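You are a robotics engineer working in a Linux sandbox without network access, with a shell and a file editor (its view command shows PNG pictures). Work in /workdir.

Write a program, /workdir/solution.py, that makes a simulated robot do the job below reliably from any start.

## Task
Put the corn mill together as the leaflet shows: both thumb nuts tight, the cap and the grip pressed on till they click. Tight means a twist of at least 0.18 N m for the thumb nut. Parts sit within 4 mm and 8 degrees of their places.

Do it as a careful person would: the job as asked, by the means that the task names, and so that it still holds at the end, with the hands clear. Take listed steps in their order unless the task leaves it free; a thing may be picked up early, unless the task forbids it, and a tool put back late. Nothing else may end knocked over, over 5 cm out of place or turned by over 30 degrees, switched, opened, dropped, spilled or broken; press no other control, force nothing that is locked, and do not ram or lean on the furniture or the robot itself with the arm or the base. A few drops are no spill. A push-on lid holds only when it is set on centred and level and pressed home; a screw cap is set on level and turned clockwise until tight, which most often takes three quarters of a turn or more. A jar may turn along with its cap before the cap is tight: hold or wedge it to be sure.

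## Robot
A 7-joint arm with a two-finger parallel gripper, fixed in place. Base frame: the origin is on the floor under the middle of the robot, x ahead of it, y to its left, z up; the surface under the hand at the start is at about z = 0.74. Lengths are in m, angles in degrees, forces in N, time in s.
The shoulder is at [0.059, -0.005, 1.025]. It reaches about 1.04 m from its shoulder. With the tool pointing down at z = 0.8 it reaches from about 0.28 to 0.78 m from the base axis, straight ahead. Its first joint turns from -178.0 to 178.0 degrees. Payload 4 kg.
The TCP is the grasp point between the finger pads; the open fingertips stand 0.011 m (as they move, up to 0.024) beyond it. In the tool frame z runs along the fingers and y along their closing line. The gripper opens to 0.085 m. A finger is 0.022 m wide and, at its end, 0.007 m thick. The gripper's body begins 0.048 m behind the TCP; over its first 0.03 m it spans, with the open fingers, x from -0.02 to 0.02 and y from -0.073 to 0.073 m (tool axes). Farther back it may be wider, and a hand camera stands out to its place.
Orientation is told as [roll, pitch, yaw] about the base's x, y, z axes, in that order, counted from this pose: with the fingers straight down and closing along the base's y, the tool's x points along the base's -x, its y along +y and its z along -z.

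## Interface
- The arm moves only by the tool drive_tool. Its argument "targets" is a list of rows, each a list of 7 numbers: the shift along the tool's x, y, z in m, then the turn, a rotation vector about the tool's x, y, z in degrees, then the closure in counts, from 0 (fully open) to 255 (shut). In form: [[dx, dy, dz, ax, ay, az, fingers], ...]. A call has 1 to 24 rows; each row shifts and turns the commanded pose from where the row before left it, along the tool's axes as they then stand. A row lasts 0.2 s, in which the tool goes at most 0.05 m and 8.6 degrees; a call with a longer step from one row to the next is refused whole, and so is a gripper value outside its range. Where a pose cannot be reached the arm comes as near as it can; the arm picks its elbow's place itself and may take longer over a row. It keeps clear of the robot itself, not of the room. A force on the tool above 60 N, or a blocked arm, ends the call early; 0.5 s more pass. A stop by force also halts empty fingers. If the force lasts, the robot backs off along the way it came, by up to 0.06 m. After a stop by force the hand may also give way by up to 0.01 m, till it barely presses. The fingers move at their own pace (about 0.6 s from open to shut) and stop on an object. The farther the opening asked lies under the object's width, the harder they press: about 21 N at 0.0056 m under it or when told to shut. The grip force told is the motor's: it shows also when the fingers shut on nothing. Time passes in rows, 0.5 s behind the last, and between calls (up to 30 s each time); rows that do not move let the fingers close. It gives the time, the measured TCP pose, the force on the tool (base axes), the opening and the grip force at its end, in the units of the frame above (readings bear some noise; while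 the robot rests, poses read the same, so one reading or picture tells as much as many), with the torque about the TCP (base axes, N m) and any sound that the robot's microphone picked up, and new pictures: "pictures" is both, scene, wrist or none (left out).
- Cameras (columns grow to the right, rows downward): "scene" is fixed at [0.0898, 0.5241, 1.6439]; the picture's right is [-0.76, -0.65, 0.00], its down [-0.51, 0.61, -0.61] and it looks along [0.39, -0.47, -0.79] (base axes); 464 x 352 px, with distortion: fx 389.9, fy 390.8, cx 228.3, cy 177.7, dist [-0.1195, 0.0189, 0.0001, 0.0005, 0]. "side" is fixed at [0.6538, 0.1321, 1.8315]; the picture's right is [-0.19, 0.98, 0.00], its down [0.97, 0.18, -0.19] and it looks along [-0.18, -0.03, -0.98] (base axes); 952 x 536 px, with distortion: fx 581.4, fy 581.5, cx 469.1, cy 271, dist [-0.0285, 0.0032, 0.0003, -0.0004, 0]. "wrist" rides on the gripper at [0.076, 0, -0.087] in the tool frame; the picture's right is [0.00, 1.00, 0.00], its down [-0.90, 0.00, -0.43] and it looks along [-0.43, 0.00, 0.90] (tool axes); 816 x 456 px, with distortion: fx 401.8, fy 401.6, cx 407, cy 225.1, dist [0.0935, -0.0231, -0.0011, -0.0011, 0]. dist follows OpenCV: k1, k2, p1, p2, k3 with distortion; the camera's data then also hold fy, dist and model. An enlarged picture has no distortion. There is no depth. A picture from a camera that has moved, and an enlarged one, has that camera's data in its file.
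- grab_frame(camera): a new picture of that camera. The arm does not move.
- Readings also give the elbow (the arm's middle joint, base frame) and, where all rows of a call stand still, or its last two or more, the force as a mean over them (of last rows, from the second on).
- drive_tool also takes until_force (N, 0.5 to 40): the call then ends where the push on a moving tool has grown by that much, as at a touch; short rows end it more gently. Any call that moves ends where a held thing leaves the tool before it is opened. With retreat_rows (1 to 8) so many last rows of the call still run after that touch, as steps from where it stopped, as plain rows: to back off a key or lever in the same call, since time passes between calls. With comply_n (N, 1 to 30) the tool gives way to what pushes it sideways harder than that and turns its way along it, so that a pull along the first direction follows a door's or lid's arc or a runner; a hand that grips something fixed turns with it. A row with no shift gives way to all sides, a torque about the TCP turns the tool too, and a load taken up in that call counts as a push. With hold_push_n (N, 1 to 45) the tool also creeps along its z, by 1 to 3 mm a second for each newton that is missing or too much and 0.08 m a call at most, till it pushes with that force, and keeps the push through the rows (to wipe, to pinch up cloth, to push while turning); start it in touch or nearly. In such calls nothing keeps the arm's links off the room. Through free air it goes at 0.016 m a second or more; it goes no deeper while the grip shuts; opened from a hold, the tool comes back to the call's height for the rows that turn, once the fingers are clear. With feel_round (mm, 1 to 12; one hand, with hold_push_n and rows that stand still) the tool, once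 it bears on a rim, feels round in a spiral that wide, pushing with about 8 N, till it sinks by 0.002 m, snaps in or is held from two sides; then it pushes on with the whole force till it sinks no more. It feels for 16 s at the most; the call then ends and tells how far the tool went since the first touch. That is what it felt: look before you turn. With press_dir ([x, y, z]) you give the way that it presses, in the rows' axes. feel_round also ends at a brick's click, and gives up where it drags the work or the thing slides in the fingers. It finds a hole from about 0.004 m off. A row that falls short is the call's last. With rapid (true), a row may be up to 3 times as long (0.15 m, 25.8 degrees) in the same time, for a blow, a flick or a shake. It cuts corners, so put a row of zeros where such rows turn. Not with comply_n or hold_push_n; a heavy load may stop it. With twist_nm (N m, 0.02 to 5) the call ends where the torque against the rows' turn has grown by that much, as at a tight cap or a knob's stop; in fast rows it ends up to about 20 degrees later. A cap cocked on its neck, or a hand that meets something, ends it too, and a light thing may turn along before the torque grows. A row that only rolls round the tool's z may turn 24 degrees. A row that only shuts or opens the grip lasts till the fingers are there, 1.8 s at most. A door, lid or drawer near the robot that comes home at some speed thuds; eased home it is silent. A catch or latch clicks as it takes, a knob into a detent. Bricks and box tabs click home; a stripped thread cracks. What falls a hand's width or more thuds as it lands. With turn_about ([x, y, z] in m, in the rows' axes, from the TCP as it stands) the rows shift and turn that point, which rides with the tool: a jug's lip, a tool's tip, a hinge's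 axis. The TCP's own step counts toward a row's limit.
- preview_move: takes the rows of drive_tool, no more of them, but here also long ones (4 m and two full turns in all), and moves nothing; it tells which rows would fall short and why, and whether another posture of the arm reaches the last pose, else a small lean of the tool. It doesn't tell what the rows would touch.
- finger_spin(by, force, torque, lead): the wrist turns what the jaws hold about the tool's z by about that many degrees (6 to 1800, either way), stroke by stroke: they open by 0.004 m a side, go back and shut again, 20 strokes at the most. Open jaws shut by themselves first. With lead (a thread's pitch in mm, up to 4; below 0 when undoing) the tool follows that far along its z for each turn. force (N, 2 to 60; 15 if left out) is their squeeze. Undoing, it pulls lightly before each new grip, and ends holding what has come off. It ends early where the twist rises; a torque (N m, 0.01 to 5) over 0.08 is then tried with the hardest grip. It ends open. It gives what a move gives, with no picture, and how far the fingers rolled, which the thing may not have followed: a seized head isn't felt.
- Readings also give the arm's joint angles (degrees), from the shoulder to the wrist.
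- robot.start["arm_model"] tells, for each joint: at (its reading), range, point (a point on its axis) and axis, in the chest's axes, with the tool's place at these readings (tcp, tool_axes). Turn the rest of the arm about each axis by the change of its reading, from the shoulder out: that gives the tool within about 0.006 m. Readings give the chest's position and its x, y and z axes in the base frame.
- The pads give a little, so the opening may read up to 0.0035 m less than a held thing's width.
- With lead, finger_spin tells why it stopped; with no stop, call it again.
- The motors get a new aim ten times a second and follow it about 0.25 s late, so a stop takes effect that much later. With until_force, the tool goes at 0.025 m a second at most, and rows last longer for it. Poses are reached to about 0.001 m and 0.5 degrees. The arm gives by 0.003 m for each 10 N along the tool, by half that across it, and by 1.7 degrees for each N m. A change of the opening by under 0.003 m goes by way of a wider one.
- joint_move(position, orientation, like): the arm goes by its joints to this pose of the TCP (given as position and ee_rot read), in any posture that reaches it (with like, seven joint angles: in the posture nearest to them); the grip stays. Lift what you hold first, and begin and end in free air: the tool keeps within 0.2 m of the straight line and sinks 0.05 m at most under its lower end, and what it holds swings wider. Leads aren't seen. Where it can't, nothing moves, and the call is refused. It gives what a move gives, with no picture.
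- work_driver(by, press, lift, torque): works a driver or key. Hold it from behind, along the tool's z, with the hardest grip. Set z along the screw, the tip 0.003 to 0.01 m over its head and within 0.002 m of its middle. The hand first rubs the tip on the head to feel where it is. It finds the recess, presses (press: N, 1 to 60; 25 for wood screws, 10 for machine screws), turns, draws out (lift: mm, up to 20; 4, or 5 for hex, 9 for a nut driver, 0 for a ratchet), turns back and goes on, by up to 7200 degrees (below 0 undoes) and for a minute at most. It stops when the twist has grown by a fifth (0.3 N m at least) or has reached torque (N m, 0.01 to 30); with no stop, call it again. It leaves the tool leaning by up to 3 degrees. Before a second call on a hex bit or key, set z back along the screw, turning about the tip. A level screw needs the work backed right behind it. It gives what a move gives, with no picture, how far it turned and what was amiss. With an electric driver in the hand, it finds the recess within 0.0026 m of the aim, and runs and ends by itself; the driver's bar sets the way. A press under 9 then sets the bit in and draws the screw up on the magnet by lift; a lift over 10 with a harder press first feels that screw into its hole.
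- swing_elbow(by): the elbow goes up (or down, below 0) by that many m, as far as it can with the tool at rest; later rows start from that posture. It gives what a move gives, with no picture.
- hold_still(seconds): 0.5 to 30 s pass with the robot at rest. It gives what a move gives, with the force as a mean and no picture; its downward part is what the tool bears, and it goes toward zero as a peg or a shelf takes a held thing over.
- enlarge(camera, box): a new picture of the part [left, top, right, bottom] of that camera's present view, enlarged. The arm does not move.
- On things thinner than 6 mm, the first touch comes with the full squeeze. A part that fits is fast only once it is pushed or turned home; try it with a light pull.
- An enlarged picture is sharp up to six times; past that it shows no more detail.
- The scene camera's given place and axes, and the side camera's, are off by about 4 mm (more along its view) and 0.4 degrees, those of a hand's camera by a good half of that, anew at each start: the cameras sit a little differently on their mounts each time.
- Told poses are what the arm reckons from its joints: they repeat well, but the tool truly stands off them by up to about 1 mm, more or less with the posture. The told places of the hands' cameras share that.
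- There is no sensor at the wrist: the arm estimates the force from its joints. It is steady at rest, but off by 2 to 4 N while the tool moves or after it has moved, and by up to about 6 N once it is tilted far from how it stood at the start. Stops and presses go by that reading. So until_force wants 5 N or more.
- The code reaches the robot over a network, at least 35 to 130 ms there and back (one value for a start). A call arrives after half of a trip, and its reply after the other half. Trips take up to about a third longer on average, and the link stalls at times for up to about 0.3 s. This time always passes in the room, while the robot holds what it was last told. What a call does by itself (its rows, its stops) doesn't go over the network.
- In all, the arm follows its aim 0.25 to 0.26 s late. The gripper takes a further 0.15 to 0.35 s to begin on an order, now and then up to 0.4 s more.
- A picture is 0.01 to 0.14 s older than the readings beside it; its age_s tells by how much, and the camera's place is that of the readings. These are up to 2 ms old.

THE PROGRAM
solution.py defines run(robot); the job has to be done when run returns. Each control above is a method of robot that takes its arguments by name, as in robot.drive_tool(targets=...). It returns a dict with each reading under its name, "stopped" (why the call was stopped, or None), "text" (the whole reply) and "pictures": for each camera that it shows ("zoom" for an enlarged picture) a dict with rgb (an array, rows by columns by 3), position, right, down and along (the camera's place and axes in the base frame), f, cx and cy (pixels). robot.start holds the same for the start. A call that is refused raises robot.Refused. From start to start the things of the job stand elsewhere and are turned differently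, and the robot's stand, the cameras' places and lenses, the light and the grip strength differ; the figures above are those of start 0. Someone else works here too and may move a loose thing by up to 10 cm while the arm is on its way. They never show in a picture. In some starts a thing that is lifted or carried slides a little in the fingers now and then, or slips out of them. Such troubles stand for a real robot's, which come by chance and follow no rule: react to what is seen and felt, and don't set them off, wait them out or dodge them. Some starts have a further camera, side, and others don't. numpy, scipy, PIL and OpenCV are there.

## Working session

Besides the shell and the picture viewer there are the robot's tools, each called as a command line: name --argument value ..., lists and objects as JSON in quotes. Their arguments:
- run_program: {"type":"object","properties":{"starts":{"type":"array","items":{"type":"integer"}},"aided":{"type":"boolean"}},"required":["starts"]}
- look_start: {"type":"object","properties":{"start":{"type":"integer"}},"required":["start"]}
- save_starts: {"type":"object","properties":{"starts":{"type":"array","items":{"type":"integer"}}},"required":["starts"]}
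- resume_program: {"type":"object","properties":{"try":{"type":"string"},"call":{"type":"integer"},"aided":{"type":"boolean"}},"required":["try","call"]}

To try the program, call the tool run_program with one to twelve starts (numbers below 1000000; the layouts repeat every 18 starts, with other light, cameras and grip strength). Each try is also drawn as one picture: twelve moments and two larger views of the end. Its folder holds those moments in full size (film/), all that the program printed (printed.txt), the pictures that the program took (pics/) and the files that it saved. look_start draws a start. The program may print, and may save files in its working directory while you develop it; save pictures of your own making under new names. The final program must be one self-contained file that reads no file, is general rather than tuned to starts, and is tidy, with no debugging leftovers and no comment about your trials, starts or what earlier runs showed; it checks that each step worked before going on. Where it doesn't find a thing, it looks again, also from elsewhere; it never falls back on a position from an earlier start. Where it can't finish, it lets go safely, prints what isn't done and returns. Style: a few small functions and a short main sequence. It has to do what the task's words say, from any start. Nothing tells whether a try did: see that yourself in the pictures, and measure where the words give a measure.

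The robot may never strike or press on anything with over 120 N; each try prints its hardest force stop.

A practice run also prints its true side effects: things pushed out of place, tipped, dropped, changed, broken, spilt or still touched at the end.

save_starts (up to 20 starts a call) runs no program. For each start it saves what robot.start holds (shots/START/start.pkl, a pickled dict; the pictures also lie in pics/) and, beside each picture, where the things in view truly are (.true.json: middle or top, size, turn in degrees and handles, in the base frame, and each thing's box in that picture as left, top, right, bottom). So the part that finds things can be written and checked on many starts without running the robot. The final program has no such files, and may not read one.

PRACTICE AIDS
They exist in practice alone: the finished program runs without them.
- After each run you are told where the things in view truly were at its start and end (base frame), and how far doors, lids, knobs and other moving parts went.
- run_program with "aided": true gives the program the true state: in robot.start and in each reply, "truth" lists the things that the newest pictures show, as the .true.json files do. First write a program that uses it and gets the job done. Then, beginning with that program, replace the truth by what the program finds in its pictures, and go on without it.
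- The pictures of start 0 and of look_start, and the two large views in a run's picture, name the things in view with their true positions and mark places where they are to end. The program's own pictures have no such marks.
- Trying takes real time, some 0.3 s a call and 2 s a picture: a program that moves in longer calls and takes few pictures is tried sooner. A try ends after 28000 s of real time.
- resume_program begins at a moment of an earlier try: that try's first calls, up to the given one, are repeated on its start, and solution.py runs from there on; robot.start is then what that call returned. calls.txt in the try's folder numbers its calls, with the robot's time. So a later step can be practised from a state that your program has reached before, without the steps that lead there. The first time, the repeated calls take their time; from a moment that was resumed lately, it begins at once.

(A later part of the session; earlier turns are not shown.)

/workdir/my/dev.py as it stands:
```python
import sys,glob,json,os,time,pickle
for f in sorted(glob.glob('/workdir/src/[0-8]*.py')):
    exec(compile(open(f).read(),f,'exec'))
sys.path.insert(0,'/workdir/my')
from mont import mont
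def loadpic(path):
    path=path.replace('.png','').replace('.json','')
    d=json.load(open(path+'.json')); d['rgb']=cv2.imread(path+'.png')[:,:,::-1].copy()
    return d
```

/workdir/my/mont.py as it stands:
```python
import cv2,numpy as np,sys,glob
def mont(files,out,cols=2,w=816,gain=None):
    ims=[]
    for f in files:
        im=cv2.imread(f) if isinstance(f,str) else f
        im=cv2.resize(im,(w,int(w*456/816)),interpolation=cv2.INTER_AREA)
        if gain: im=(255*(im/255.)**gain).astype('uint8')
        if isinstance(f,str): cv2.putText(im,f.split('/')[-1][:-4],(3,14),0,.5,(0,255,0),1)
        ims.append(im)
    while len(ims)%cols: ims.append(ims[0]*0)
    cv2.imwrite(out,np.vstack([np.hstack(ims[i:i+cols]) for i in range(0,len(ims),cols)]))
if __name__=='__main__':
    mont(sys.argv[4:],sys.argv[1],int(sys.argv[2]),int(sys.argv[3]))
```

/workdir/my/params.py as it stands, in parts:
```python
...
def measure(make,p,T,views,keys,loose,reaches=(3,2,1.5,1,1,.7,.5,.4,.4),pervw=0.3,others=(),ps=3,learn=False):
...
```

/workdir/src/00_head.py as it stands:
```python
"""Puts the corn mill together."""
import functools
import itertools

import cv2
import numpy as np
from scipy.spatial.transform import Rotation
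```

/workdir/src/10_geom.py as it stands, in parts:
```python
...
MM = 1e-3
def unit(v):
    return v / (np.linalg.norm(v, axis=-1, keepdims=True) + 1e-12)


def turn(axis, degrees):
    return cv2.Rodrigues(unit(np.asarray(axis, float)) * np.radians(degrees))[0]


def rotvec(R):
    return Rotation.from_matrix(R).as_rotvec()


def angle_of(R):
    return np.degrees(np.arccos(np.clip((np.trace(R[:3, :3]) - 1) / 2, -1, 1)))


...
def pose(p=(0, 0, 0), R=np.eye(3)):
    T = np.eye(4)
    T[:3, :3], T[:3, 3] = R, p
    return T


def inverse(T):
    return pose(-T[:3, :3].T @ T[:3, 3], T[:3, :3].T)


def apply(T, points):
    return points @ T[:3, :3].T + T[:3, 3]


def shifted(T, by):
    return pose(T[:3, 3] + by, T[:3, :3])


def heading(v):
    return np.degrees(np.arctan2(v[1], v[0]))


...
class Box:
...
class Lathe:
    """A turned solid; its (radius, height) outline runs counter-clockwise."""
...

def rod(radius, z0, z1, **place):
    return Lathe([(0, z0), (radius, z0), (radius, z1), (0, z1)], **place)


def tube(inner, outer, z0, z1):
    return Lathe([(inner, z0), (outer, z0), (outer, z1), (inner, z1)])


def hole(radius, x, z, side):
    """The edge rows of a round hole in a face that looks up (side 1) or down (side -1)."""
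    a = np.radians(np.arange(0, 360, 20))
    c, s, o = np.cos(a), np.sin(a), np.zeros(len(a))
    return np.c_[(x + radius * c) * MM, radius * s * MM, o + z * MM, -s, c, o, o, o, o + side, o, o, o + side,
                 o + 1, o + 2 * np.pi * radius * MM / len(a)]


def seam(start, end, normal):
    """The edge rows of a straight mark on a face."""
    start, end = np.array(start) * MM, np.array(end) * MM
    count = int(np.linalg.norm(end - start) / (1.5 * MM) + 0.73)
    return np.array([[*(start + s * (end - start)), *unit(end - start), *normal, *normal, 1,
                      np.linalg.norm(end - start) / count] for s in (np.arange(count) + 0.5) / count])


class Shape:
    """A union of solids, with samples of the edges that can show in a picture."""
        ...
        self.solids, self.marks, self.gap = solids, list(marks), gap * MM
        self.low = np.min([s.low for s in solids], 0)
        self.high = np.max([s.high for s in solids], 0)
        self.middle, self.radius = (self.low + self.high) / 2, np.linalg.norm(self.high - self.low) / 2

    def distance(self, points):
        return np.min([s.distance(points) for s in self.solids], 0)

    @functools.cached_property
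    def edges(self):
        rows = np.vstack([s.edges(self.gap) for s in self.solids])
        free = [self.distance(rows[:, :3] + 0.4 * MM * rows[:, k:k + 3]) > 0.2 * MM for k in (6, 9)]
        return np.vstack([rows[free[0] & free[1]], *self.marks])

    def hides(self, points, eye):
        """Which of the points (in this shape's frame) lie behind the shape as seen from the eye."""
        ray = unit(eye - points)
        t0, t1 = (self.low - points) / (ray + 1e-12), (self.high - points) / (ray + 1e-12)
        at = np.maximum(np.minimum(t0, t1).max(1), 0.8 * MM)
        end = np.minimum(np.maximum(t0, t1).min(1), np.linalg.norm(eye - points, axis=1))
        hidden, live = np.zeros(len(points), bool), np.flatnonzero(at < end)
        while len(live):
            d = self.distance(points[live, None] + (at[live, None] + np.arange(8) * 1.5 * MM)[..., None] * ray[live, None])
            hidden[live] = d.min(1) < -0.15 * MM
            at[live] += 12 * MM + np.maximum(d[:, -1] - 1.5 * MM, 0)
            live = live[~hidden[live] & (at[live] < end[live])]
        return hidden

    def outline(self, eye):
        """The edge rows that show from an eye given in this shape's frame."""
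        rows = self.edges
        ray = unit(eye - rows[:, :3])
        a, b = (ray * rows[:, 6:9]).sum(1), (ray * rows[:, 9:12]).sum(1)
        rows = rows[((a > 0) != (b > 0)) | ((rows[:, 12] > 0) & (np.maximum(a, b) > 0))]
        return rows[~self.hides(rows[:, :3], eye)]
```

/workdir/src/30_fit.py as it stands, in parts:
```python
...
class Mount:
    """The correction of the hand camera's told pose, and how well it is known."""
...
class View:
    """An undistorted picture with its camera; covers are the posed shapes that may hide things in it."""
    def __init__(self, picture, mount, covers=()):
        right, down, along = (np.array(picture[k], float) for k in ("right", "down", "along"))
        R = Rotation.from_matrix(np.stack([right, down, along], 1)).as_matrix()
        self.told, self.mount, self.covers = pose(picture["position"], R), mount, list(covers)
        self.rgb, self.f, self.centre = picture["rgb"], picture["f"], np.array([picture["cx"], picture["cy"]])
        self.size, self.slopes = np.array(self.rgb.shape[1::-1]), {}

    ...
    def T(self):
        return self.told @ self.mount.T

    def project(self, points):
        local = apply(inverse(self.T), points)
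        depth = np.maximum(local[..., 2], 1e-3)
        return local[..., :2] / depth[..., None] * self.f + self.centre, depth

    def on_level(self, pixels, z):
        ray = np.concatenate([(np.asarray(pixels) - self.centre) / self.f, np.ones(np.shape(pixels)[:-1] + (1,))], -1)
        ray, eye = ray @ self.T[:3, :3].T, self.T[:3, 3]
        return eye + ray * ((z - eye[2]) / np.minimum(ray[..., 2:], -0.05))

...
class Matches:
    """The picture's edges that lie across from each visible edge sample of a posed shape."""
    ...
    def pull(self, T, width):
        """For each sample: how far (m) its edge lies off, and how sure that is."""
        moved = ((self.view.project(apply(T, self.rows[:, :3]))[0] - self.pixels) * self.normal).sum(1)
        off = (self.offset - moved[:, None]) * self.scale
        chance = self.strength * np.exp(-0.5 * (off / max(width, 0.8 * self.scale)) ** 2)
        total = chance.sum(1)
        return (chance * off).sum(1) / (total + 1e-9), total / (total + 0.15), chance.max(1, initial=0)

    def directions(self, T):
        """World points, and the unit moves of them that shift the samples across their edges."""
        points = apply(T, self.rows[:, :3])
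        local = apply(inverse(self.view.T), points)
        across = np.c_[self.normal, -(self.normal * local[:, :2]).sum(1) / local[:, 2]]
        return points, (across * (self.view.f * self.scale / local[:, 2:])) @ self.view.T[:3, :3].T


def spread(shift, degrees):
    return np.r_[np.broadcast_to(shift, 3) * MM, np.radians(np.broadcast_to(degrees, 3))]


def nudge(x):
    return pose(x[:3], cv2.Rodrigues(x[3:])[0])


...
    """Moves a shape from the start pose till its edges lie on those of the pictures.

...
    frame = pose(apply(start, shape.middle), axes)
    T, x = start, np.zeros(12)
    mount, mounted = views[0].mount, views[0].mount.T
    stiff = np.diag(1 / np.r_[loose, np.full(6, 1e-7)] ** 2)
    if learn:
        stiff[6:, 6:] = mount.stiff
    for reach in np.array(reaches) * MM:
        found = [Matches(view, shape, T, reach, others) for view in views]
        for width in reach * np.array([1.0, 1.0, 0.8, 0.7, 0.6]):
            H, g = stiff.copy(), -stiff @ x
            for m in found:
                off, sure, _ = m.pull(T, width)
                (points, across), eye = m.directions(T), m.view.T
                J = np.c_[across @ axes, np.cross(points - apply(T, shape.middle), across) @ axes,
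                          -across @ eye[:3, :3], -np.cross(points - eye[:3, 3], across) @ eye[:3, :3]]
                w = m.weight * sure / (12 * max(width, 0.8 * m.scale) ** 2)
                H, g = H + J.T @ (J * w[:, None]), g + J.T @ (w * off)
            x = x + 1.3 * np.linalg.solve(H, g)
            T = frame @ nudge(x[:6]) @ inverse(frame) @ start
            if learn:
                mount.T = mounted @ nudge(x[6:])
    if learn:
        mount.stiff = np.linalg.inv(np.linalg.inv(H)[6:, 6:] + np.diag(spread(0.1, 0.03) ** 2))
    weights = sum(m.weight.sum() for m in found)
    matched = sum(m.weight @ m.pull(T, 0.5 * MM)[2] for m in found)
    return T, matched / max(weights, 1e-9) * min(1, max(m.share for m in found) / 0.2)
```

View /workdir/my/m.png

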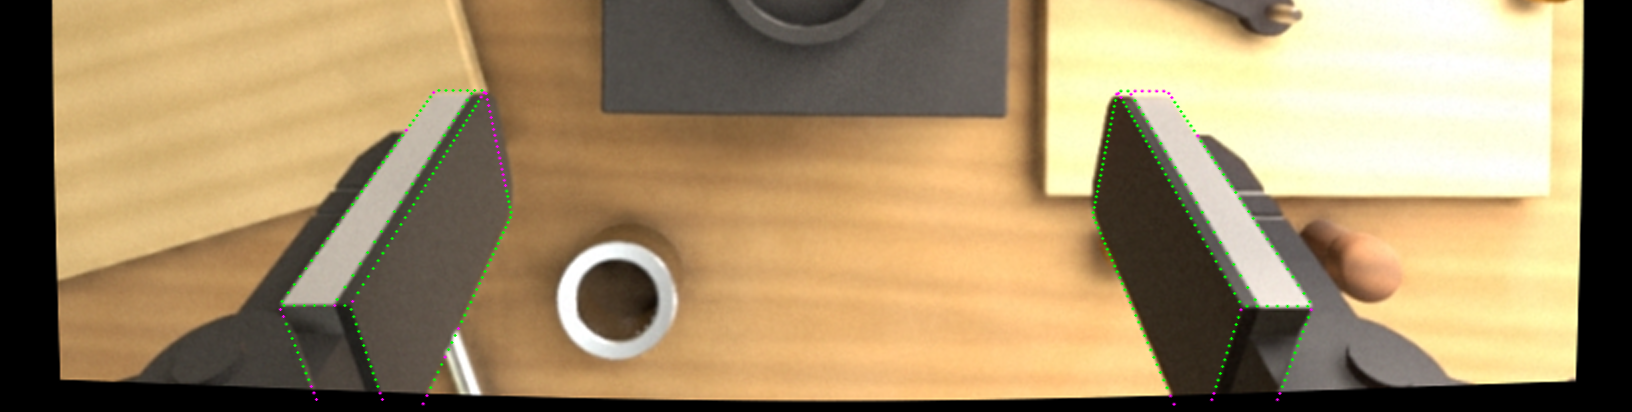

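```bash
cd /workdir; python3 - <<'E'
s=open('/workdir/src/30_fit.py').read()
i=s.index('def fit(')
s=s[:i]+'''def fit(shape, start, views, loose, reaches=(3, 1.5, 0.7, 0.4), others=(), axes=np.eye(3), learn=False):
    """Moves a shape from the start pose till its edges lie on those of the pictures.

    loose is the expected error of the start pose along and about the axes; with learn, the camera's
    mount is corrected too. Returns the pose and the share of edges that match."""
    frame, mount, mounted = pose(apply(start, shape.middle), axes), views[0].mount, views[0].mount.T
    sway = spread(0.25, 0.02) if len(views) > 1 else spread(1e-4, 1e-5)
    stiff = np.diag(1 / np.r_[loose, spread(1e-4, 1e-5), np.tile(sway, len(views))] ** 2)
    if learn:
        stiff[6:12, 6:12] = mount.stiff
    T, x = start, np.zeros(len(stiff))
    for reach in np.array(reaches) * MM:
        found = [Matches(view, shape, T, reach, others) for view in views]
        for width in reach * np.array([1.0, 1.0, 0.8, 0.7, 0.6]):
            H, g = stiff.copy(), -stiff @ x
            for i, m in enumerate(found):
                off, sure, _ = m.pull(T, width)
                (points, across), eye = m.directions(T), m.view.T
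                camera = -np.c_[across @ eye[:3, :3], np.cross(points - eye[:3, 3], across) @ eye[:3, :3]]
                J = np.c_[across @ axes, np.cross(points - apply(T, shape.middle), across) @ axes, camera, camera]
                w = m.weight * sure / (12 * max(width, 0.8 * m.scale) ** 2)
                index = np.r_[:12, 12 + 6 * i:18 + 6 * i]
                H[np.ix_(index, index)] += J.T @ (J * w[:, None])
                g[index] += J.T @ (w * off)
            x = x + 1.3 * np.linalg.solve(H, g)
            T = frame @ nudge(x[:6]) @ inverse(frame) @ start
            mount.T = mounted @ nudge(x[6:12] * learn)
            for i, view in enumerate(views):
                view.sway = nudge(x[12 + 6 * i:18 + 6 * i])
    if learn:
        mount.stiff = np.linalg.inv(np.linalg.inv(H)[6:12, 6:12] + np.diag(spread(0.1, 0.03) ** 2))
    matched = sum(m.weight @ m.pull(T, 0.5 * MM)[2] for m in found) / max(sum(m.weight.sum() for m in found), 1e-9)
    for view in views:
        view.sway = np.eye(4)
    return T, matched * min(1, max(m.share for m in found) / 0.2)


'''
s=s.replace("return self.told @ self.mount.T\n","return self.told @ self.mount.T @ self.sway\n")
s=s.replace("self.size, self.slopes = np.array(self.rgb.shape[1::-1]), {}","self.size, self.slopes, self.sway = np.array(self.rgb.shape[1::-1]), {}, np.eye(4)")
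open('/workdir/src/30_fit.py','w').write(s)
E
cat >> my/params.py <<'E'
def ring_s(p): return Shape([tube(p['ri'],p['ro'],0,p['h'])])
ring_p=dict(ri=19.5,ro=28,h=26)
def spin_s(p): return Shape([Lathe([(0,0),(p['r0'],0),(p['r0'],p['z0']),(p['r1'],p['z1']),(0,p['z1'])]),rod(p['rs'],p['z1'],p['z2']),Box(-p['q'],p['q'],-p['q'],p['q'],p['z2'],p['z3']),rod(p['rp'],p['z3'],p['h'])])
spin_p=dict(r0=17.5,z0=3,r1=9,z1=28,rs=5,z2=98,q=4,z3=115,rp=2.5,h=126)
def hop_s(p): return Shape([Lathe([(p['ni'],0),(p['no'],0),(p['no'],p['z1']),(p['ro'],p['z2']),(p['ro'],p['h']),(p['ri'],p['h']),(p['ri'],p['z3']),(p['ni'],p['z4'])])],gap=2)
hop_p=dict(ni=29,no=32,z1=16,ro=51,z2=40,h=52,ri=48,z3=41,z4=17)
def drawer_s(p):
    w,t,h=p['w'],p['t'],p['h']
    return Shape([Box(-w,-w+t,p['y0'],p['y1'],0,h),Box(w-t,w,p['y0'],p['y1'],0,h),Box(-w+t,w-t,p['y1']-t,p['y1'],0,h),Box(-w+t,w-t,p['y0'],p['y0']+t,0,h),Box(-w+t,w-t,p['y0']+t,p['y1']-t,0,t),
      Box(-p['fw'],p['fw'],p['yf'],p['y0'],0,p['fh']),Lathe([(0,0),(p['kn'],0),(p['kn'],p['k1']),(p['kr'],p['k2']),(p['kr'],p['k3']),(0,p['k3'])],y=p['yf'],z=p['kz'],R=turn(X,90))],gap=2)
drawer_p=dict(w=28,t=4,h=40,y0=-35,y1=61,yf=-43,fw=28,fh=40,kn=4,k1=5,kr=8,k2=8,k3=18,kz=20)
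def bar_s(p): return Shape([Box(-p['l'],p['l'],-p['w'],p['w'],0,p['h'])],[hole(r,x,z,s) for r,x in ((p['r0'],0),(p['r1'],p['x']),(p['r1'],-p['x'])) for z,s in ((p['h'],1),(0,-1))])
bar_p=dict(l=82,w=12,h=10,r0=6.2,r1=3.6,x=68)
def crank_s(p):
    a,q,h=p['a'],p['q'],p['h']
    return Shape([Box(-a,a,-a,-q,0,h),Box(-a,a,q,a,0,h),Box(-a,-q,-q,q,0,h),Box(q,a,-q,q,0,h),Box(a,p['x']-5,-p['w'],p['w'],p['z0'],p['z1']),rod(p['r'],p['d0'],p['d1'],x=p['x']),rod(p['rp'],p['d1'],p['top'],x=p['x'])])
crank_p=dict(a=12,q=4.5,h=14,x=96,w=7,z0=2,z1=10,r=11,d0=0,d1=11,rp=3.5,top=30)
def nut_s(p): return Shape([Lathe([(p['ri'],0),(p['r']-p['c'],0),(p['r'],p['c']),(p['r'],p['h']-p['c']),(p['r']-p['c'],p['h']),(p['ri'],p['h'])])],gap=1)
nut_p=dict(ri=3.2,r=14,c=1,h=15)
def cap_s(p): return Shape([Lathe([(3,0),(p['r'],0),(p['r'],p['z1']),(p['r2'],p['z2']),(p['r3'],p['h']),(0,p['h']),(0,10),(3,10)])],gap=1)
cap_p=dict(r=11,z1=14,r2=9.5,z2=17,r3=5,h=19)
def grip_s(p): return Shape([Lathe([(4,0),(p['r'],0),(p['r'],p['z1']),(p['R'],p['z2']),(p['R'],p['z3']),(p['r4'],p['z4']),(p['r5'],p['h']),(0,p['h']),(0,20),(4,20)])],gap=1)
grip_p=dict(r=11.5,z1=24,R=15,z2=28,z3=35,r4=12,z4=39.5,r5=6,h=42)
def crop(v,shape,T,im,up,size=(816,456)):
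    c=v.project(apply(T,shape.middle))[0]*up; r=shape.radius*v.f/v.project(apply(T,shape.middle))[1]*up*1.05
    k=max(2*r/size[1],.2); M=np.array([[1/k,0,size[0]/2-c[0]/k],[0,1/k,size[1]/2-c[1]/k]])
    return cv2.warpAffine(im,M,size,flags=cv2.INTER_AREA)
def show(v,shape,T,others=(),size=(500,456)):
    c=v.project(apply(T,shape.middle))[0]; r=shape.radius*v.f/v.project(apply(T,shape.middle))[1]*1.0
    k=2*r/size[1]; M=np.array([[1/k,0,size[0]/2-c[0]/k],[0,1/k,size[1]/2-c[1]/k]])
    im=cv2.warpAffine(v.rgb[:,:,::-1].copy(),M,size,flags=cv2.INTER_CUBIC)
    m=Matches(v,shape,T,.5*MM,others)
    if len(m.rows):
        for p,g in zip(m.pixels@M[:,:2].T+M[:,2],m.pull(T,.5*MM)[2]):
            cv2.circle(im,tuple((p*16).round().astype(int).tolist()),16,(0,255,0) if g>.3 else (255,0,255),-1,cv2.LINE_AA,4)
    return im
def grid(ims,cols,out='/workdir/my/m.png'):
    ims=list(ims)
    while len(ims)%cols: ims.append(ims[0]*0)
    cv2.imwrite(out,np.vstack([np.hstack(ims[i:i+cols]) for i in range(0,len(ims),cols)]))
E
cat > my/t4.py <<'E'
exec(open('/workdir/my/dev.py').read()); exec(open('/workdir/my/params.py').read())
mount=Mount(); mount.T=nudge(np.r_[np.array([1.01,-1.18,5.28])*MM,np.radians([.04,.26,-.39])])
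V=lambda *ii:[View(loadpic(f'runs/005_start9/pics/{i:03d}_zoom'),mount) for i in ii]
def at(shape,c,yaw,R=None):
    R=turn(Z,yaw) if R is None else R
    return pose(np.array(c)-R@shape.middle,R)
flat=spread([2,2,.01],[.01,.01,2]); ims=[]
for name,mk,p,c,yaw,vs,fix in [('ring',ring_s,ring_p,[.445,.07,.753],0,V(54,62,48,12),''),('hop',hop_s,hop_p,[.653,.425,.778],0,V(74),'h'),('drawer',drawer_s,drawer_p,[.687,.22,.772],-138,V(68,36),'y1'),('bar',bar_s,bar_p,[.677,-.242,.757],102,V(80,88,94),''),
  ('crank',crank_s,crank_p,[.601,-.197,.767],-113,V(88,94,6,12,30,36),''),('nut',nut_s,nut_p,[.466,-.179,.7475],0,V(100,106,117,123),'h'),('cap',cap_s,cap_p,[.744,-.108,.7495],0,V(111,80,30,18,48),'h'),('grip',grip_s,grip_p,[.464,-.279,.761],0,V(117,123),'h')]:
    print(name); q,T,_=measure(mk,p,at(mk(p),c,yaw),vs,[k for k in p if k not in fix.split()],flat,reaches=(1.5,1.5,1,1,.7,.7,.5,.4,.3,.3),ps=1.5)
    ims+=[show(v,mk(q),T) for v in vs[:1 if name in('ring','bar','nut','hop','drawer') else 2]]
vs=V(54,62); sh=spin_s(spin_p)
best=max((fit(sh,at(sh,[.407,.15,.75],0,turn(Z,y)@turn(Y,97)@turn(Z,s)),vs,spread(3,[10,10,10])) for y in range(0,360,15) for s in (0,)),key=lambda r:r[1])
q,T,_=measure(spin_s,spin_p,best[0],vs,[k for k in spin_p if k!='h'],spread(2,3),reaches=(1.5,1.5,1,1,.7,.7,.5,.4,.3,.3),ps=1.5); ims.append(show(vs[0],spin_s(q),T))
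grid(ims,4)
E
python3 my/t4.py
```

```text
ring
score 0.77 ri=19.7(0.1) ro=28.0(0.0) h=24.9(0.1) T [0.4441 0.071  0.74  ] 1.1 0.0
hop
score 0.91 ni=29.7(0.3) no=32.3(0.2) z1=16.4(0.5) ro=50.3(0.1) z2=38.1(0.3) ri=47.1(0.1) z3=41.0(1.5) z4=17.0(1.5) T [0.653 0.426 0.752] 1.5 0.0
drawer
score 0.70 w=26.1(0.1) t=0.3(0.1) h=41.4(0.1) y0=-32.2(0.2) yf=-41.2(0.2) fw=27.1(0.3) fh=39.9(0.4) kn=3.1(0.6) k1=4.8(0.4) kr=8.4(0.2) k2=10.2(0.2) k3=19.2(0.2) kz=22.0(0.2) T [0.686  0.2206 0.752 ] -138.2 0.0
bar
score 0.95 l=82.4(0.2) w=12.0(0.1) h=9.9(0.1) r0=6.5(0.1) r1=3.6(0.1) x=68.3(0.2) T [ 0.6773 -0.2406  0.752 ] 102.1 0.0
crank
score 0.75 a=11.8(0.0) q=4.0(0.1) h=14.2(0.2) x=95.1(0.1) w=6.5(0.0) z0=-0.5(0.2) z1=9.9(0.2) r=11.5(0.1) d0=-0.5(0.4) d1=10.1(0.3) rp=2.7(0.1) top=30.1(0.4) T [ 0.6187 -0.1518  0.752 ] -112.6 0.0
nut
score 0.73 ri=3.2(0.1) r=13.2(0.1) c=-0.0(0.1) T [ 0.466  -0.1774  0.74  ] 0.1 0.0
cap
score 0.84 r=10.6(0.1) z1=13.1(0.7) r2=9.3(0.5) z2=15.9(0.6) r3=4.4(1.0) T [ 0.7442 -0.1063  0.74  ] -1.2 0.0
grip
score 0.78 r=11.8(0.2) z1=23.3(1.0) R=15.0(0.2) z2=27.7(0.8) z3=36.0(0.8) r4=12.6(0.9) z4=39.2(0.8) r5=6.0(1.5) T [ 0.4637 -0.2777  0.74  ] -0.3 0.0
score 0.71 r0=15.9(0.4) z0=2.7(1.1) r1=7.4(0.3) z1=27.6(0.4) rs=4.7(0.1) z2=98.7(0.5) q=3.8(0.1) z3=115.4(0.6) rp=1.2(0.2) T [0.4658 0.1673 0.7631] 87.5 98.2
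```

View /workdir/my/m.png

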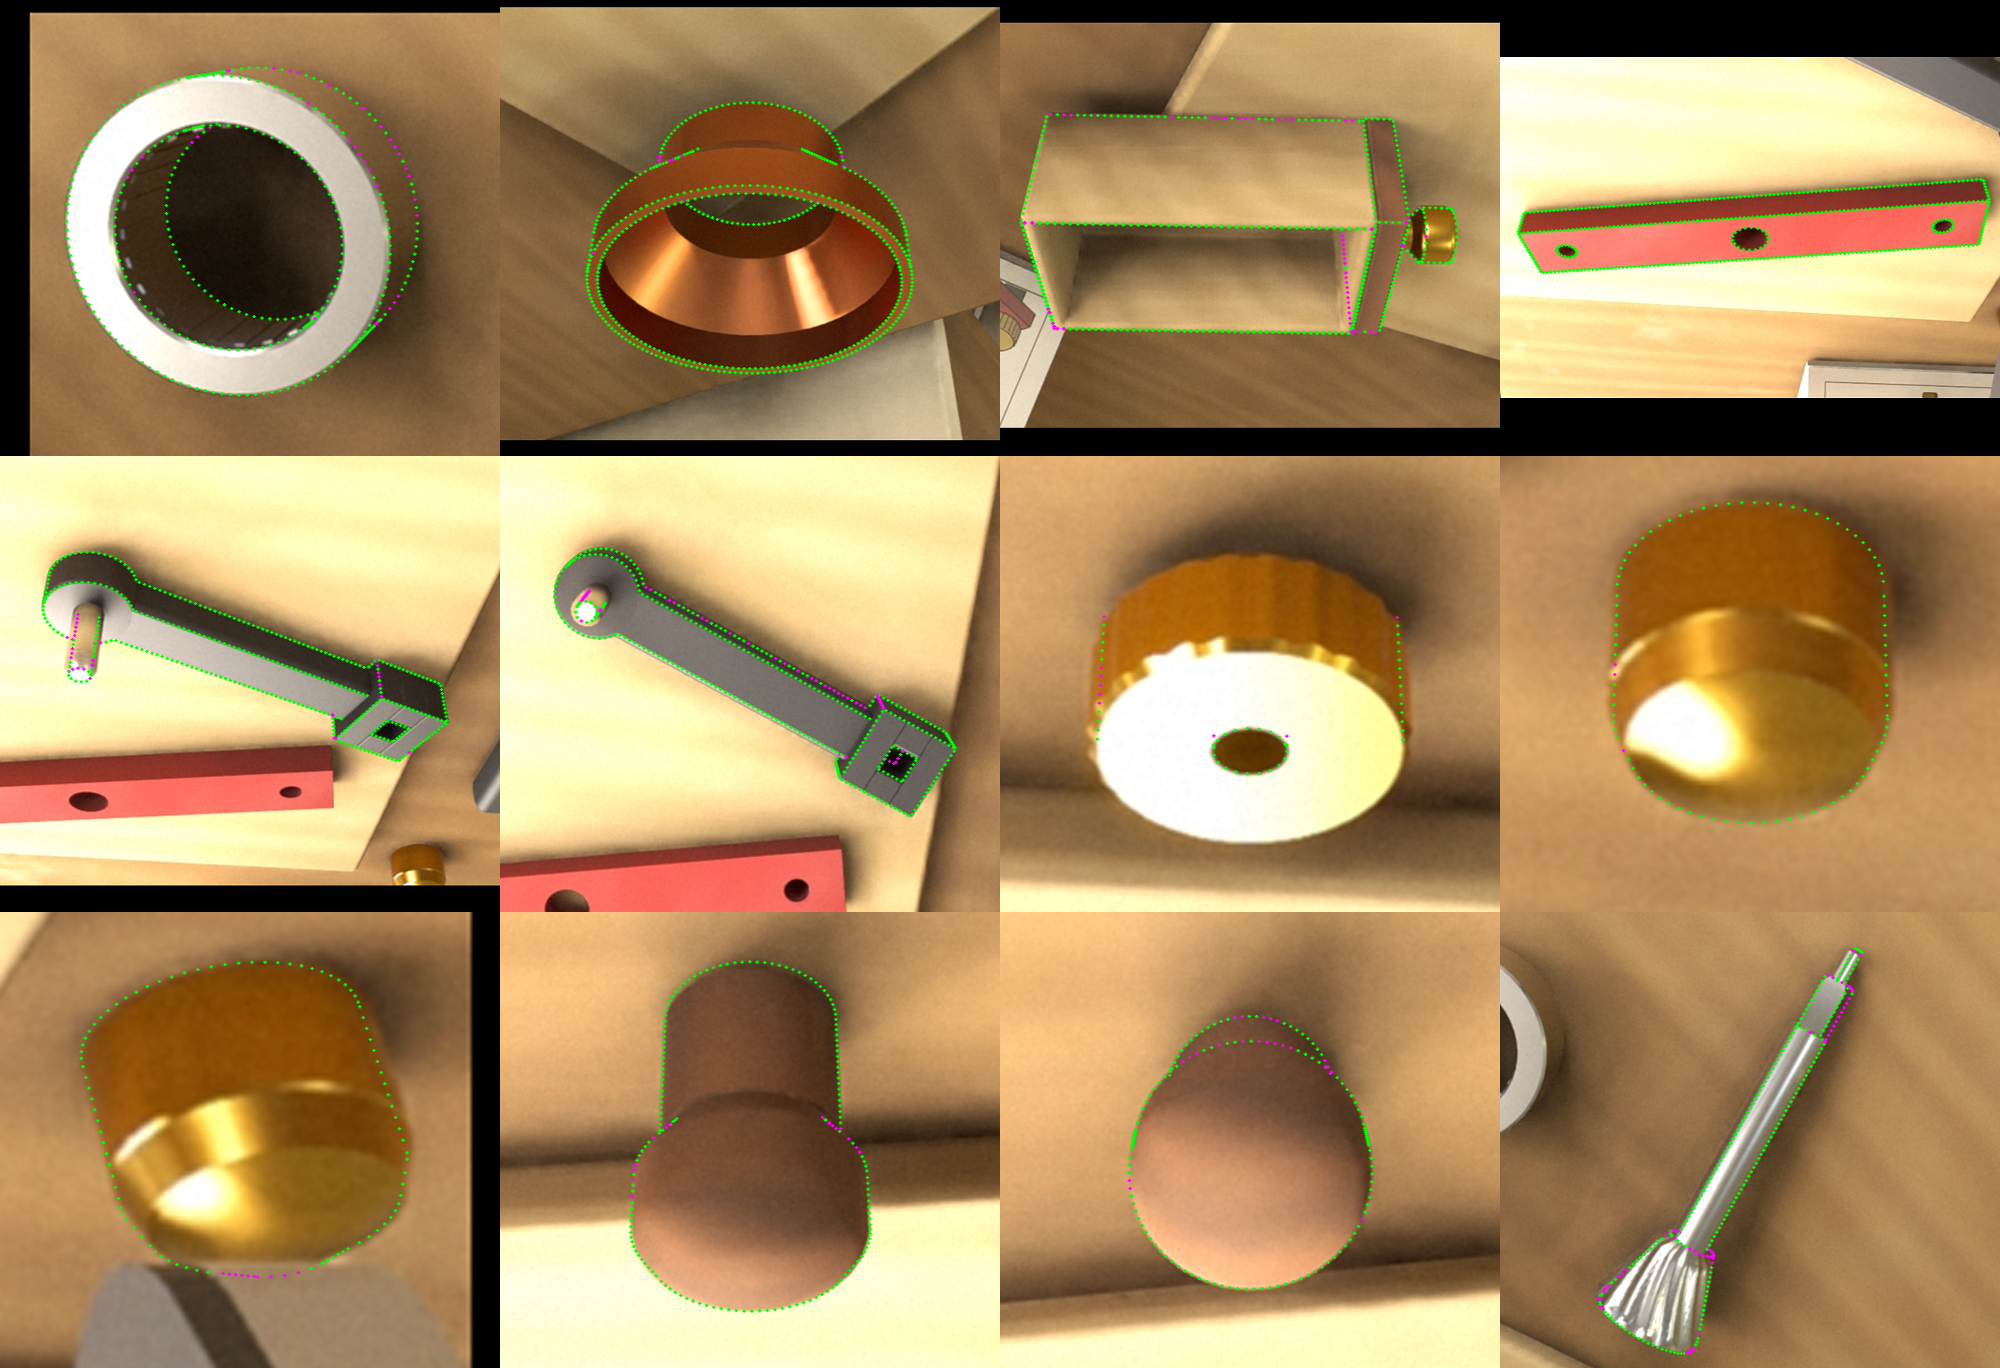

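```bash
cd /workdir
python3 - <<'E'
s=open('/workdir/src/10_geom.py').read()
s=s.replace('''def rod(''','''class Link:
    """A bar with round ends that runs from a to b in the y-z plane."""

    def __init__(self, a, b, radius, half_width):
        self.a, self.b, self.radius, self.half = np.array(a) * MM, np.array(b) * MM, radius * MM, half_width * MM
        self.low = np.r_[-self.half, np.minimum(self.a, self.b) - self.radius]
        self.high = np.r_[self.half, np.maximum(self.a, self.b) + self.radius]

    def distance(self, points):
        off, run = points[..., 1:] - self.a, self.b - self.a
        flat = np.linalg.norm(off - np.clip(off @ run / (run @ run), 0, 1)[..., None] * run, axis=-1) - self.radius
        side = np.abs(points[..., 0]) - self.half
        return np.hypot(np.maximum(flat, 0), np.maximum(side, 0)) + np.minimum(np.maximum(flat, side), 0)


def rod(''')
s=s.replace('''    def hides(''','''    @functools.cached_property
    def cloud(self):
        """Points spread over the surface."""
        parts = []
        for solid in self.solids:
            step = np.clip(np.linalg.norm(solid.high - solid.low) / 40, 2 * MM, 6 * MM)
            ranges = [np.linspace(a, b, int((b - a) / step) + 2) for a, b in zip(solid.low, solid.high)]
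            points = np.stack(np.meshgrid(*ranges), -1).reshape(-1, 3)
            points = points[np.abs(solid.distance(points)) < 0.6 * step]
            slope = np.stack([solid.distance(points + e) - solid.distance(points - e) for e in np.eye(3) * 1e-5], 1)
            parts.append(points - solid.distance(points)[:, None] * unit(slope))
        points = np.vstack(parts)
        return points[self.distance(points) > -0.5 * MM]

    def gap_to(self, points, limit):
        """The least distance to any of the points (in this shape's frame), up to the limit."""
        points = points[((points > self.low - limit) & (points < self.high + limit)).all(1)]
        for solid in self.solids:
            near = points[((points > solid.low - max(limit, 0)) & (points < solid.high + max(limit, 0))).all(1)]
            if len(near):
                limit = min(limit, solid.distance(near).min())
        return limit

    @functools.cached_property
    def hull(self):
        return self.cloud[ConvexHull(self.cloud).vertices]

    def hides(''')
open('/workdir/src/10_geom.py','w').write(s)
s=open('/workdir/src/00_head.py').read()
s=s.replace("from scipy.spatial.transform","from scipy.spatial import ConvexHull\nfrom scipy.spatial.transform")
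open('/workdir/src/00_head.py','w').write(s)
E
cat > src/20_parts.py <<'E'
# ---------------------------------------------------------------- the mill's parts and the hand

TABLE = 0.74
POST, CRANK_ARM = 68, 95

BODY = Shape([Box(-84.3, 84.3, -74.3, 74.3, 0, 12), Box(-81.7, 81.7, -65.7, 65.7, 74.3, 81.8),
              Box(-70, -30, -60, 60, 12, 74.3), Box(30, 70, -60, 60, 12, 74.3), Box(-30, 30, -60, 60, 56, 74.3),
              Box(-30, 30, 48, 60, 12, 56), tube(29, 35.9, 81.8, 91.8),
              *(rod(7, 81.8, 152.6, x=x) for x in (-POST, POST)), *(rod(3, 152.6, 171, x=x) for x in (-POST, POST))],
             gap=2.5)
DRAWER = Shape([Box(-28, -24, -34, 61, 0, 40), Box(24, 28, -34, 61, 0, 40), Box(-24, 24, 57, 61, 0, 40),
                Box(-24, 24, -34, -30, 0, 40), Box(-24, 24, -30, 57, 0, 4), Box(-28, 28, -42, -34, 0, 40),
                Lathe([(0, 0), (4, 0), (4, 5), (8.4, 10), (8.4, 19), (0, 19)], y=-42, z=20, R=turn(X, 90))], gap=2)
RING = Shape([tube(19.6, 28, 0, 25.3)])
SPINDLE = Shape([Lathe([(0, 0), (17, 0), (17, 3), (8, 28), (0, 28)]), rod(5.3, 28, 98.7),
                 Box(-4, 4, -4, 4, 98.7, 115), rod(2.4, 115, 126)], gap=1.2)
HOPPER = Shape([Lathe([(29.3, 0), (32.3, 0), (32.3, 16.4), (50.4, 38.5), (50.4, 52), (47.1, 52), (47.1, 40),
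                       (29.3, 17.5)])], gap=2)
BAR = Shape([Box(-82, 82, -12, 12, 0, 10)], [hole(r, x, z, side) for r, x in ((6.5, 0), (3.6, POST), (3.6, -POST))
                                             for z, side in ((10, 1), (0, -1))])
NUT = Shape([tube(3.2, 13.4, 0, 15)], gap=1)
CRANK = Shape([Box(-12, 12, -12, -4.2, 0, 14), Box(-12, 12, 4.2, 12, 0, 14), Box(-12, -4.2, -4.2, 4.2, 0, 14),
               Box(4.2, 12, -4.2, 4.2, 0, 14), Box(12, 90, -6.6, 6.6, 0, 10), rod(11.6, 0, 10, x=CRANK_ARM),
               rod(3.5, 10, 30, x=CRANK_ARM)])
CAP = Shape([Lathe([(2.8, 0), (10.7, 0), (10.7, 13), (9.3, 16), (4.5, 18.6), (0, 19), (0, 12), (2.8, 12)])], gap=1)
GRIP = Shape([Lathe([(4, 0), (11.9, 0), (11.9, 23.5), (15, 27.7), (15, 36), (12.6, 39.2), (6, 41.7), (0, 42), (0, 22),
                     (4, 22)])], gap=1)
BOARD = Shape([Box(-125, 125, -125, 125, 0, 12)], gap=4)
LEAFLET = Shape([Box(-200, 200, 0, 3, 0, 300)], gap=5)

CAMERA = pose(np.array([75.6, 0, -87.6]) * MM, turn(Y, -25.49) @ turn(Z, 90))
OPEN = 85.2


def fingertip(width):
    """How far (mm) the fingertips stand beyond the TCP at this opening (mm)."""
    return np.sqrt(57 ** 2 - ((width - 11) / 2) ** 2) - 32.9


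def pads(width):
    tip, inner = fingertip(width), width / 2
    sides = [sorted([s * inner, s * (inner + 6.75)]) for s in (-1, 1)]
    return Shape([Box(-11, 11, *y, tip - 37.5, tip - 2.5) for y in sides],
                 [seam([11, y, tip - 37.5], [11, y, tip - 2.5], X) for y in (inner + 1.6, -inner - 1.6)], gap=1)


@functools.cache
def hand(width):
    tip, inner = fingertip(width), width / 2
    joint, heel = np.array([inner + 7.2, tip - 44.2]), np.array([inner + 25.1, tip - 50.7])
    knuckle = np.radians(-6.8 + 45.8 * (1 - width / OPEN))
    elbow = np.array([30.6 + 31.7 * np.cos(knuckle), -83.8 + 31.7 * np.sin(knuckle)])
    links = [((12.7, -77.3), joint, 6, 19.5), (joint, heel, 6.5, 9), (heel, elbow, 6.5, 13.5),
             (elbow, (30.6, -83.8), 6.5, 13.5), ((inner + 9, tip - 24), heel, 5, 7.5)]
    solids = [Box(-20, 20, -38, 38, -100, -62), rod(43, -145, -82), rod(48, -340, -145),
              Box(40, 104, -25, 25, -140, -94), Box(0, 92, -55, 55, -215, -150)]
    for s in (-1, 1):
        solids += [Box(-11, 11, *sorted([s * inner, s * (inner + 7)]), tip - 37.5, tip),
                   Box(-7.5, 7.5, *sorted([s * (inner + 7), s * (inner + 13.5)]), tip - 44, tip - 7)]
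        solids += [Link(np.multiply(a, (s, 1)), np.multiply(b, (s, 1)), r, half) for a, b, r, half in links]
    return Shape(solids)


LENS = Shape([Box(45, 104, -25, 25, -100, -74)])


E
cat > src/40_arm.py <<'E'
# ---------------------------------------------------------------- the arm

DOWN = np.diag([-1.0, 1.0, -1.0])


class Trouble(Exception):
    """A step did not work as planned."""


def blend(a, b, share):
    turned = cv2.Rodrigues(share * rotvec(a[:3, :3].T @ b[:3, :3]))[0]
    return pose(a[:3, 3] + share * (b[:3, 3] - a[:3, 3]), a[:3, :3] @ turned)


def line(a, b, step, degrees=8.0):
    count = int(max(np.linalg.norm(b[:3, 3] - a[:3, 3]) / step, angle_of(inverse(a) @ b) / degrees)) + 1
    return [blend(a, b, (i + 1) / count) for i in range(count)]


def backed(T, by):
    return shifted(T, -by * T[:3, 2])


class Arm:
    """Moves the tool; aim is the commanded pose, which the rows of a call build on."""

    def __init__(self, robot):
        self.robot, self.reading, self.counts = robot, robot.start, 0
        self.aim = self.pose
        model = robot.start["arm_model"]
        points = np.array([*model["point"], model["tcp"]]) + robot.start["chest position"]
        self.shoulder = np.r_[points[0, :2], points[1, 2]]
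        self.upper, self.fore, self.wrist = (np.linalg.norm(points[i + 2] - points[i]) for i in (1, 3, 5))

    @property
    def pose(self):
        return pose(self.reading["position"], Rotation.from_euler("xyz", self.reading["ee_rot"], True).as_matrix() @ DOWN)

    @property
    def width(self):
        return self.reading["width"] / MM

    @property
    def force(self):
        return np.array(self.reading.get("mean force", self.reading["force"]))

    def joints(self, T):
        """The six angles of the elbow-up posture for a tool pose, and how far (m) the wrist is stretched."""
        span = T[:3, 3] - self.wrist * T[:3, 2] - self.shoulder
        length = np.linalg.norm(span)
        elbow = np.arccos(np.clip((length ** 2 - self.upper ** 2 - self.fore ** 2) / (2 * self.upper * self.fore), -1, 1))
        lift = np.arccos(span[2] / length) - np.arctan2(self.fore * np.sin(elbow), self.upper + self.fore * np.cos(elbow))
        R = (turn(Z, heading(span)) @ turn(Y, np.degrees(lift + elbow))).T @ T[:3, :3]
        wrist = np.arctan2(R[1, 2], R[0, 2]), np.arccos(np.clip(R[2, 2], -1, 1)), np.arctan2(-R[2, 1], R[2, 0])
        return np.r_[heading(span), np.degrees([lift, elbow, *wrist])], length

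    def tool_at(self, q):
        upper = turn(Z, q[0]) @ turn(Y, q[1])
        fore = upper @ turn(Y, q[2])
        R = fore @ turn(Z, q[3]) @ turn(Y, q[4]) @ turn(Z, q[5] + 180)
        return pose(self.shoulder + self.upper * upper[:, 2] + self.fore * fore[:, 2] + self.wrist * R[:, 2], R)

    def strain(self, T):
        """Zero for a pose in easy reach, one and more for a pose out of reach."""
        q, length = self.joints(T)
        return max(0, (length - self.upper - self.fore + 0.04) / 0.034, (q[2] - 128) / 12, (abs(q[3]) - 60) / 40,
                   (q[4] - 102) / 11, (30 - q[4]) / 15, (abs(q[5]) - 135) / 25)

    def take(self, reply):
        self.reading = reply
        return reply

    def drive(self, path, **options):
        """Follows poses one row apart. Returns why it stopped early, or None."""
        for i in range(0, len(path), 24):
            poses = [self.aim, *path[i:i + 24]]
            steps = [inverse(a) @ b for a, b in zip(poses, poses[1:])]
            rows = [[*d[:3, 3].tolist(), *np.degrees(rotvec(d[:3, :3])).tolist(), self.counts] for d in steps]
            reply = self.take(self.robot.drive_tool(targets=rows, **options))
            self.aim = poses[-1]
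            if reply["stopped"] or "hold_push_n" in options:
                self.resume(poses)
                return reply["stopped"]
        return None

    def resume(self, poses):
        """Sets the aim after a call that ended somewhere along these poses."""
        here = self.pose
        nearest = min(poses, key=lambda T: np.linalg.norm(T[:3, 3] - here[:3, 3]) + angle_of(inverse(T) @ here) * MM)
        self.aim = pose(here[:3, 3], (nearest if angle_of(inverse(nearest) @ here) < 1.5 else here)[:3, :3])

    def follow(self, path, **options):
        """A move through free air."""
        stopped = self.drive(path, **options)
        off = inverse(self.aim) @ self.pose
        if np.linalg.norm(off[:3, 3]) > 1.5 * MM or angle_of(off) > 1:
            self.resume([self.aim])
        if stopped:
            raise Trouble(f"the arm was stopped: {stopped}")

    def move(self, T, step=0.04):
        self.follow(line(self.aim, T, step))

    def settle(self, T, point=np.zeros(3), within=0.3 * MM):
        """Brings a point of the tool to where the pose T has it, against the play of the joints."""
        for _ in range(5):
            error = apply(T, point) - apply(self.pose, point)
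            if np.linalg.norm(error) < within:
                break
            self.drive(line(self.aim, shifted(self.aim, error), 0.02))

    def touch(self, way, force, step=2 * MM):
        """Moves by way till the push has grown by force; returns whether it has."""
        return bool(self.drive(line(self.aim, shifted(self.aim, way), step), until_force=force))

    def fingers(self, width):
        self.counts = int(np.clip(round(3 * (OPEN - width)), 0, 255))
        self.drive([self.aim])

    def unwind(self, T):
        """Goes by the joints to this pose, in the elbow-up posture that the planning counts on."""
        q = self.joints(T)[0]
        angles = Rotation.from_matrix(T[:3, :3] @ DOWN).as_euler("xyz", True)
        self.take(self.robot.joint_move(position=T[:3, 3].tolist(), orientation=angles.tolist(),
                                        like=[float(a) for a in (q[0], q[1], 0, q[2], -q[3], q[4], -q[5])]))
        self.aim = T
        self.resume([T])

    def sweep(self, a, b, step, degrees):
        """Poses from a to b along which every joint turns the short and steady way."""
        qa, qb = self.joints(a)[0], self.joints(b)[0]
        fine = [self.tool_at(qa + s * (qb - qa)) for s in np.linspace(0, 1, 41)]
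        cost = np.cumsum([0] + [max(np.linalg.norm(p[:3, 3] - q[:3, 3]) / step, angle_of(inverse(p) @ q) / degrees)
                                for p, q in zip(fine, fine[1:])])
        shares = np.interp(np.linspace(0, cost[-1], int(cost[-1]) + 2)[1:], cost + np.arange(41) * 1e-9, np.linspace(0, 1, 41))
        return [self.tool_at(qa + s * (qb - qa)) for s in shares[:-1]] + [b]


E
cat > my/t5.py <<'E'
exec(open('/workdir/my/dev.py').read())
class R: start=pickle.load(open('shots/9/start.pkl','rb'))
a=Arm(R); print(a.shoulder,a.upper,a.fore,a.wrist)
for p,e in [([0.5591,-0.16,0.9832],[0,-25,70]),([0.5151,0.0749,0.9956],[0,-20,-45]),([0.61,0.046,1.03],[0,0,-90])]:
    T=pose(p,Rotation.from_euler('xyz',e,True).as_matrix()@DOWN); q,l=a.joints(T); print(q.round(),np.abs(a.tool_at(q)-T).max(),a.strain(T))
print(CAMERA.round(4))
for n in 'BODY DRAWER RING SPINDLE HOPPER BAR NUT CRANK CAP GRIP BOARD LEAFLET'.split():
    t=time.time(); s=globals()[n]; print(n,len(s.cloud),len(s.hull),len(s.edges),round(time.time()-t,2))
t=time.time(); print(len(hand(30).cloud),time.time()-t)
exec(open('/workdir/my/params.py').read())
mount=Mount(); ims=[]
for f,w in zip(sorted(glob.glob('runs/006_start12/pics/*zoom.png')),(85.2,64,42,21.1,10,0)):
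    v=View(loadpic(f),mount); Tt=v.told@inverse(CAMERA)
    if w>20: fit(pads(w),Tt,[v],spread(.01,.01),learn=True)
    px=np.stack(np.meshgrid(np.arange(0,816,4),np.arange(0,453,4)),-1).reshape(-1,2)
    t=time.time(); hid=hand(w).hides(apply(inverse(Tt),v.on_level(px,.74)),apply(inverse(Tt),v.T[:3,3])); im=v.rgb[:,:,::-1].copy(); im[px[hid,1],px[hid,0]]=(0,255,0); ims.append(im)
mont([ims[0],ims[4]],'my/m.png')
E
python3 my/t5.py
```

```text
[0.0598 0.     1.0249] 0.4208504484968502 0.31441238843277153 0.3095000000000001
[-32.  35.  75.  25.  77.  71.] 4.08623135328412e-12 0
[  21.   18.   99.  -22.   57. -103.] 1.013855666087693e-12 0
[  5.  35.  61.   0.  84. -85.] 1.6545560459969339e-12 0
[[ 0.     -0.9027 -0.4304  0.0756]
 [ 1.      0.      0.      0.    ]
 [ 0.     -0.4304  0.9027 -0.0876]
 [ 0.      0.      0.      1.    ]]
BODY 17080 32 4680 0.07
DRAWER 9062 36 1080 0.03
RING 2768 240 1758 0.01
SPINDLE 2416 160 4058 0.02
HOPPER 2312 292 3396 0.01
BAR 758 8 640 0.01
NUT 864 128 1408 0.01
CRANK 2849 74 1285 0.02
CAP 616 280 1837 0.01
GRIP 1559 449 3317 0.01
BOARD 4034 8 516 0.01
LEAFLET 7072 8 564 0.01
21534 0.06165361404418945
```

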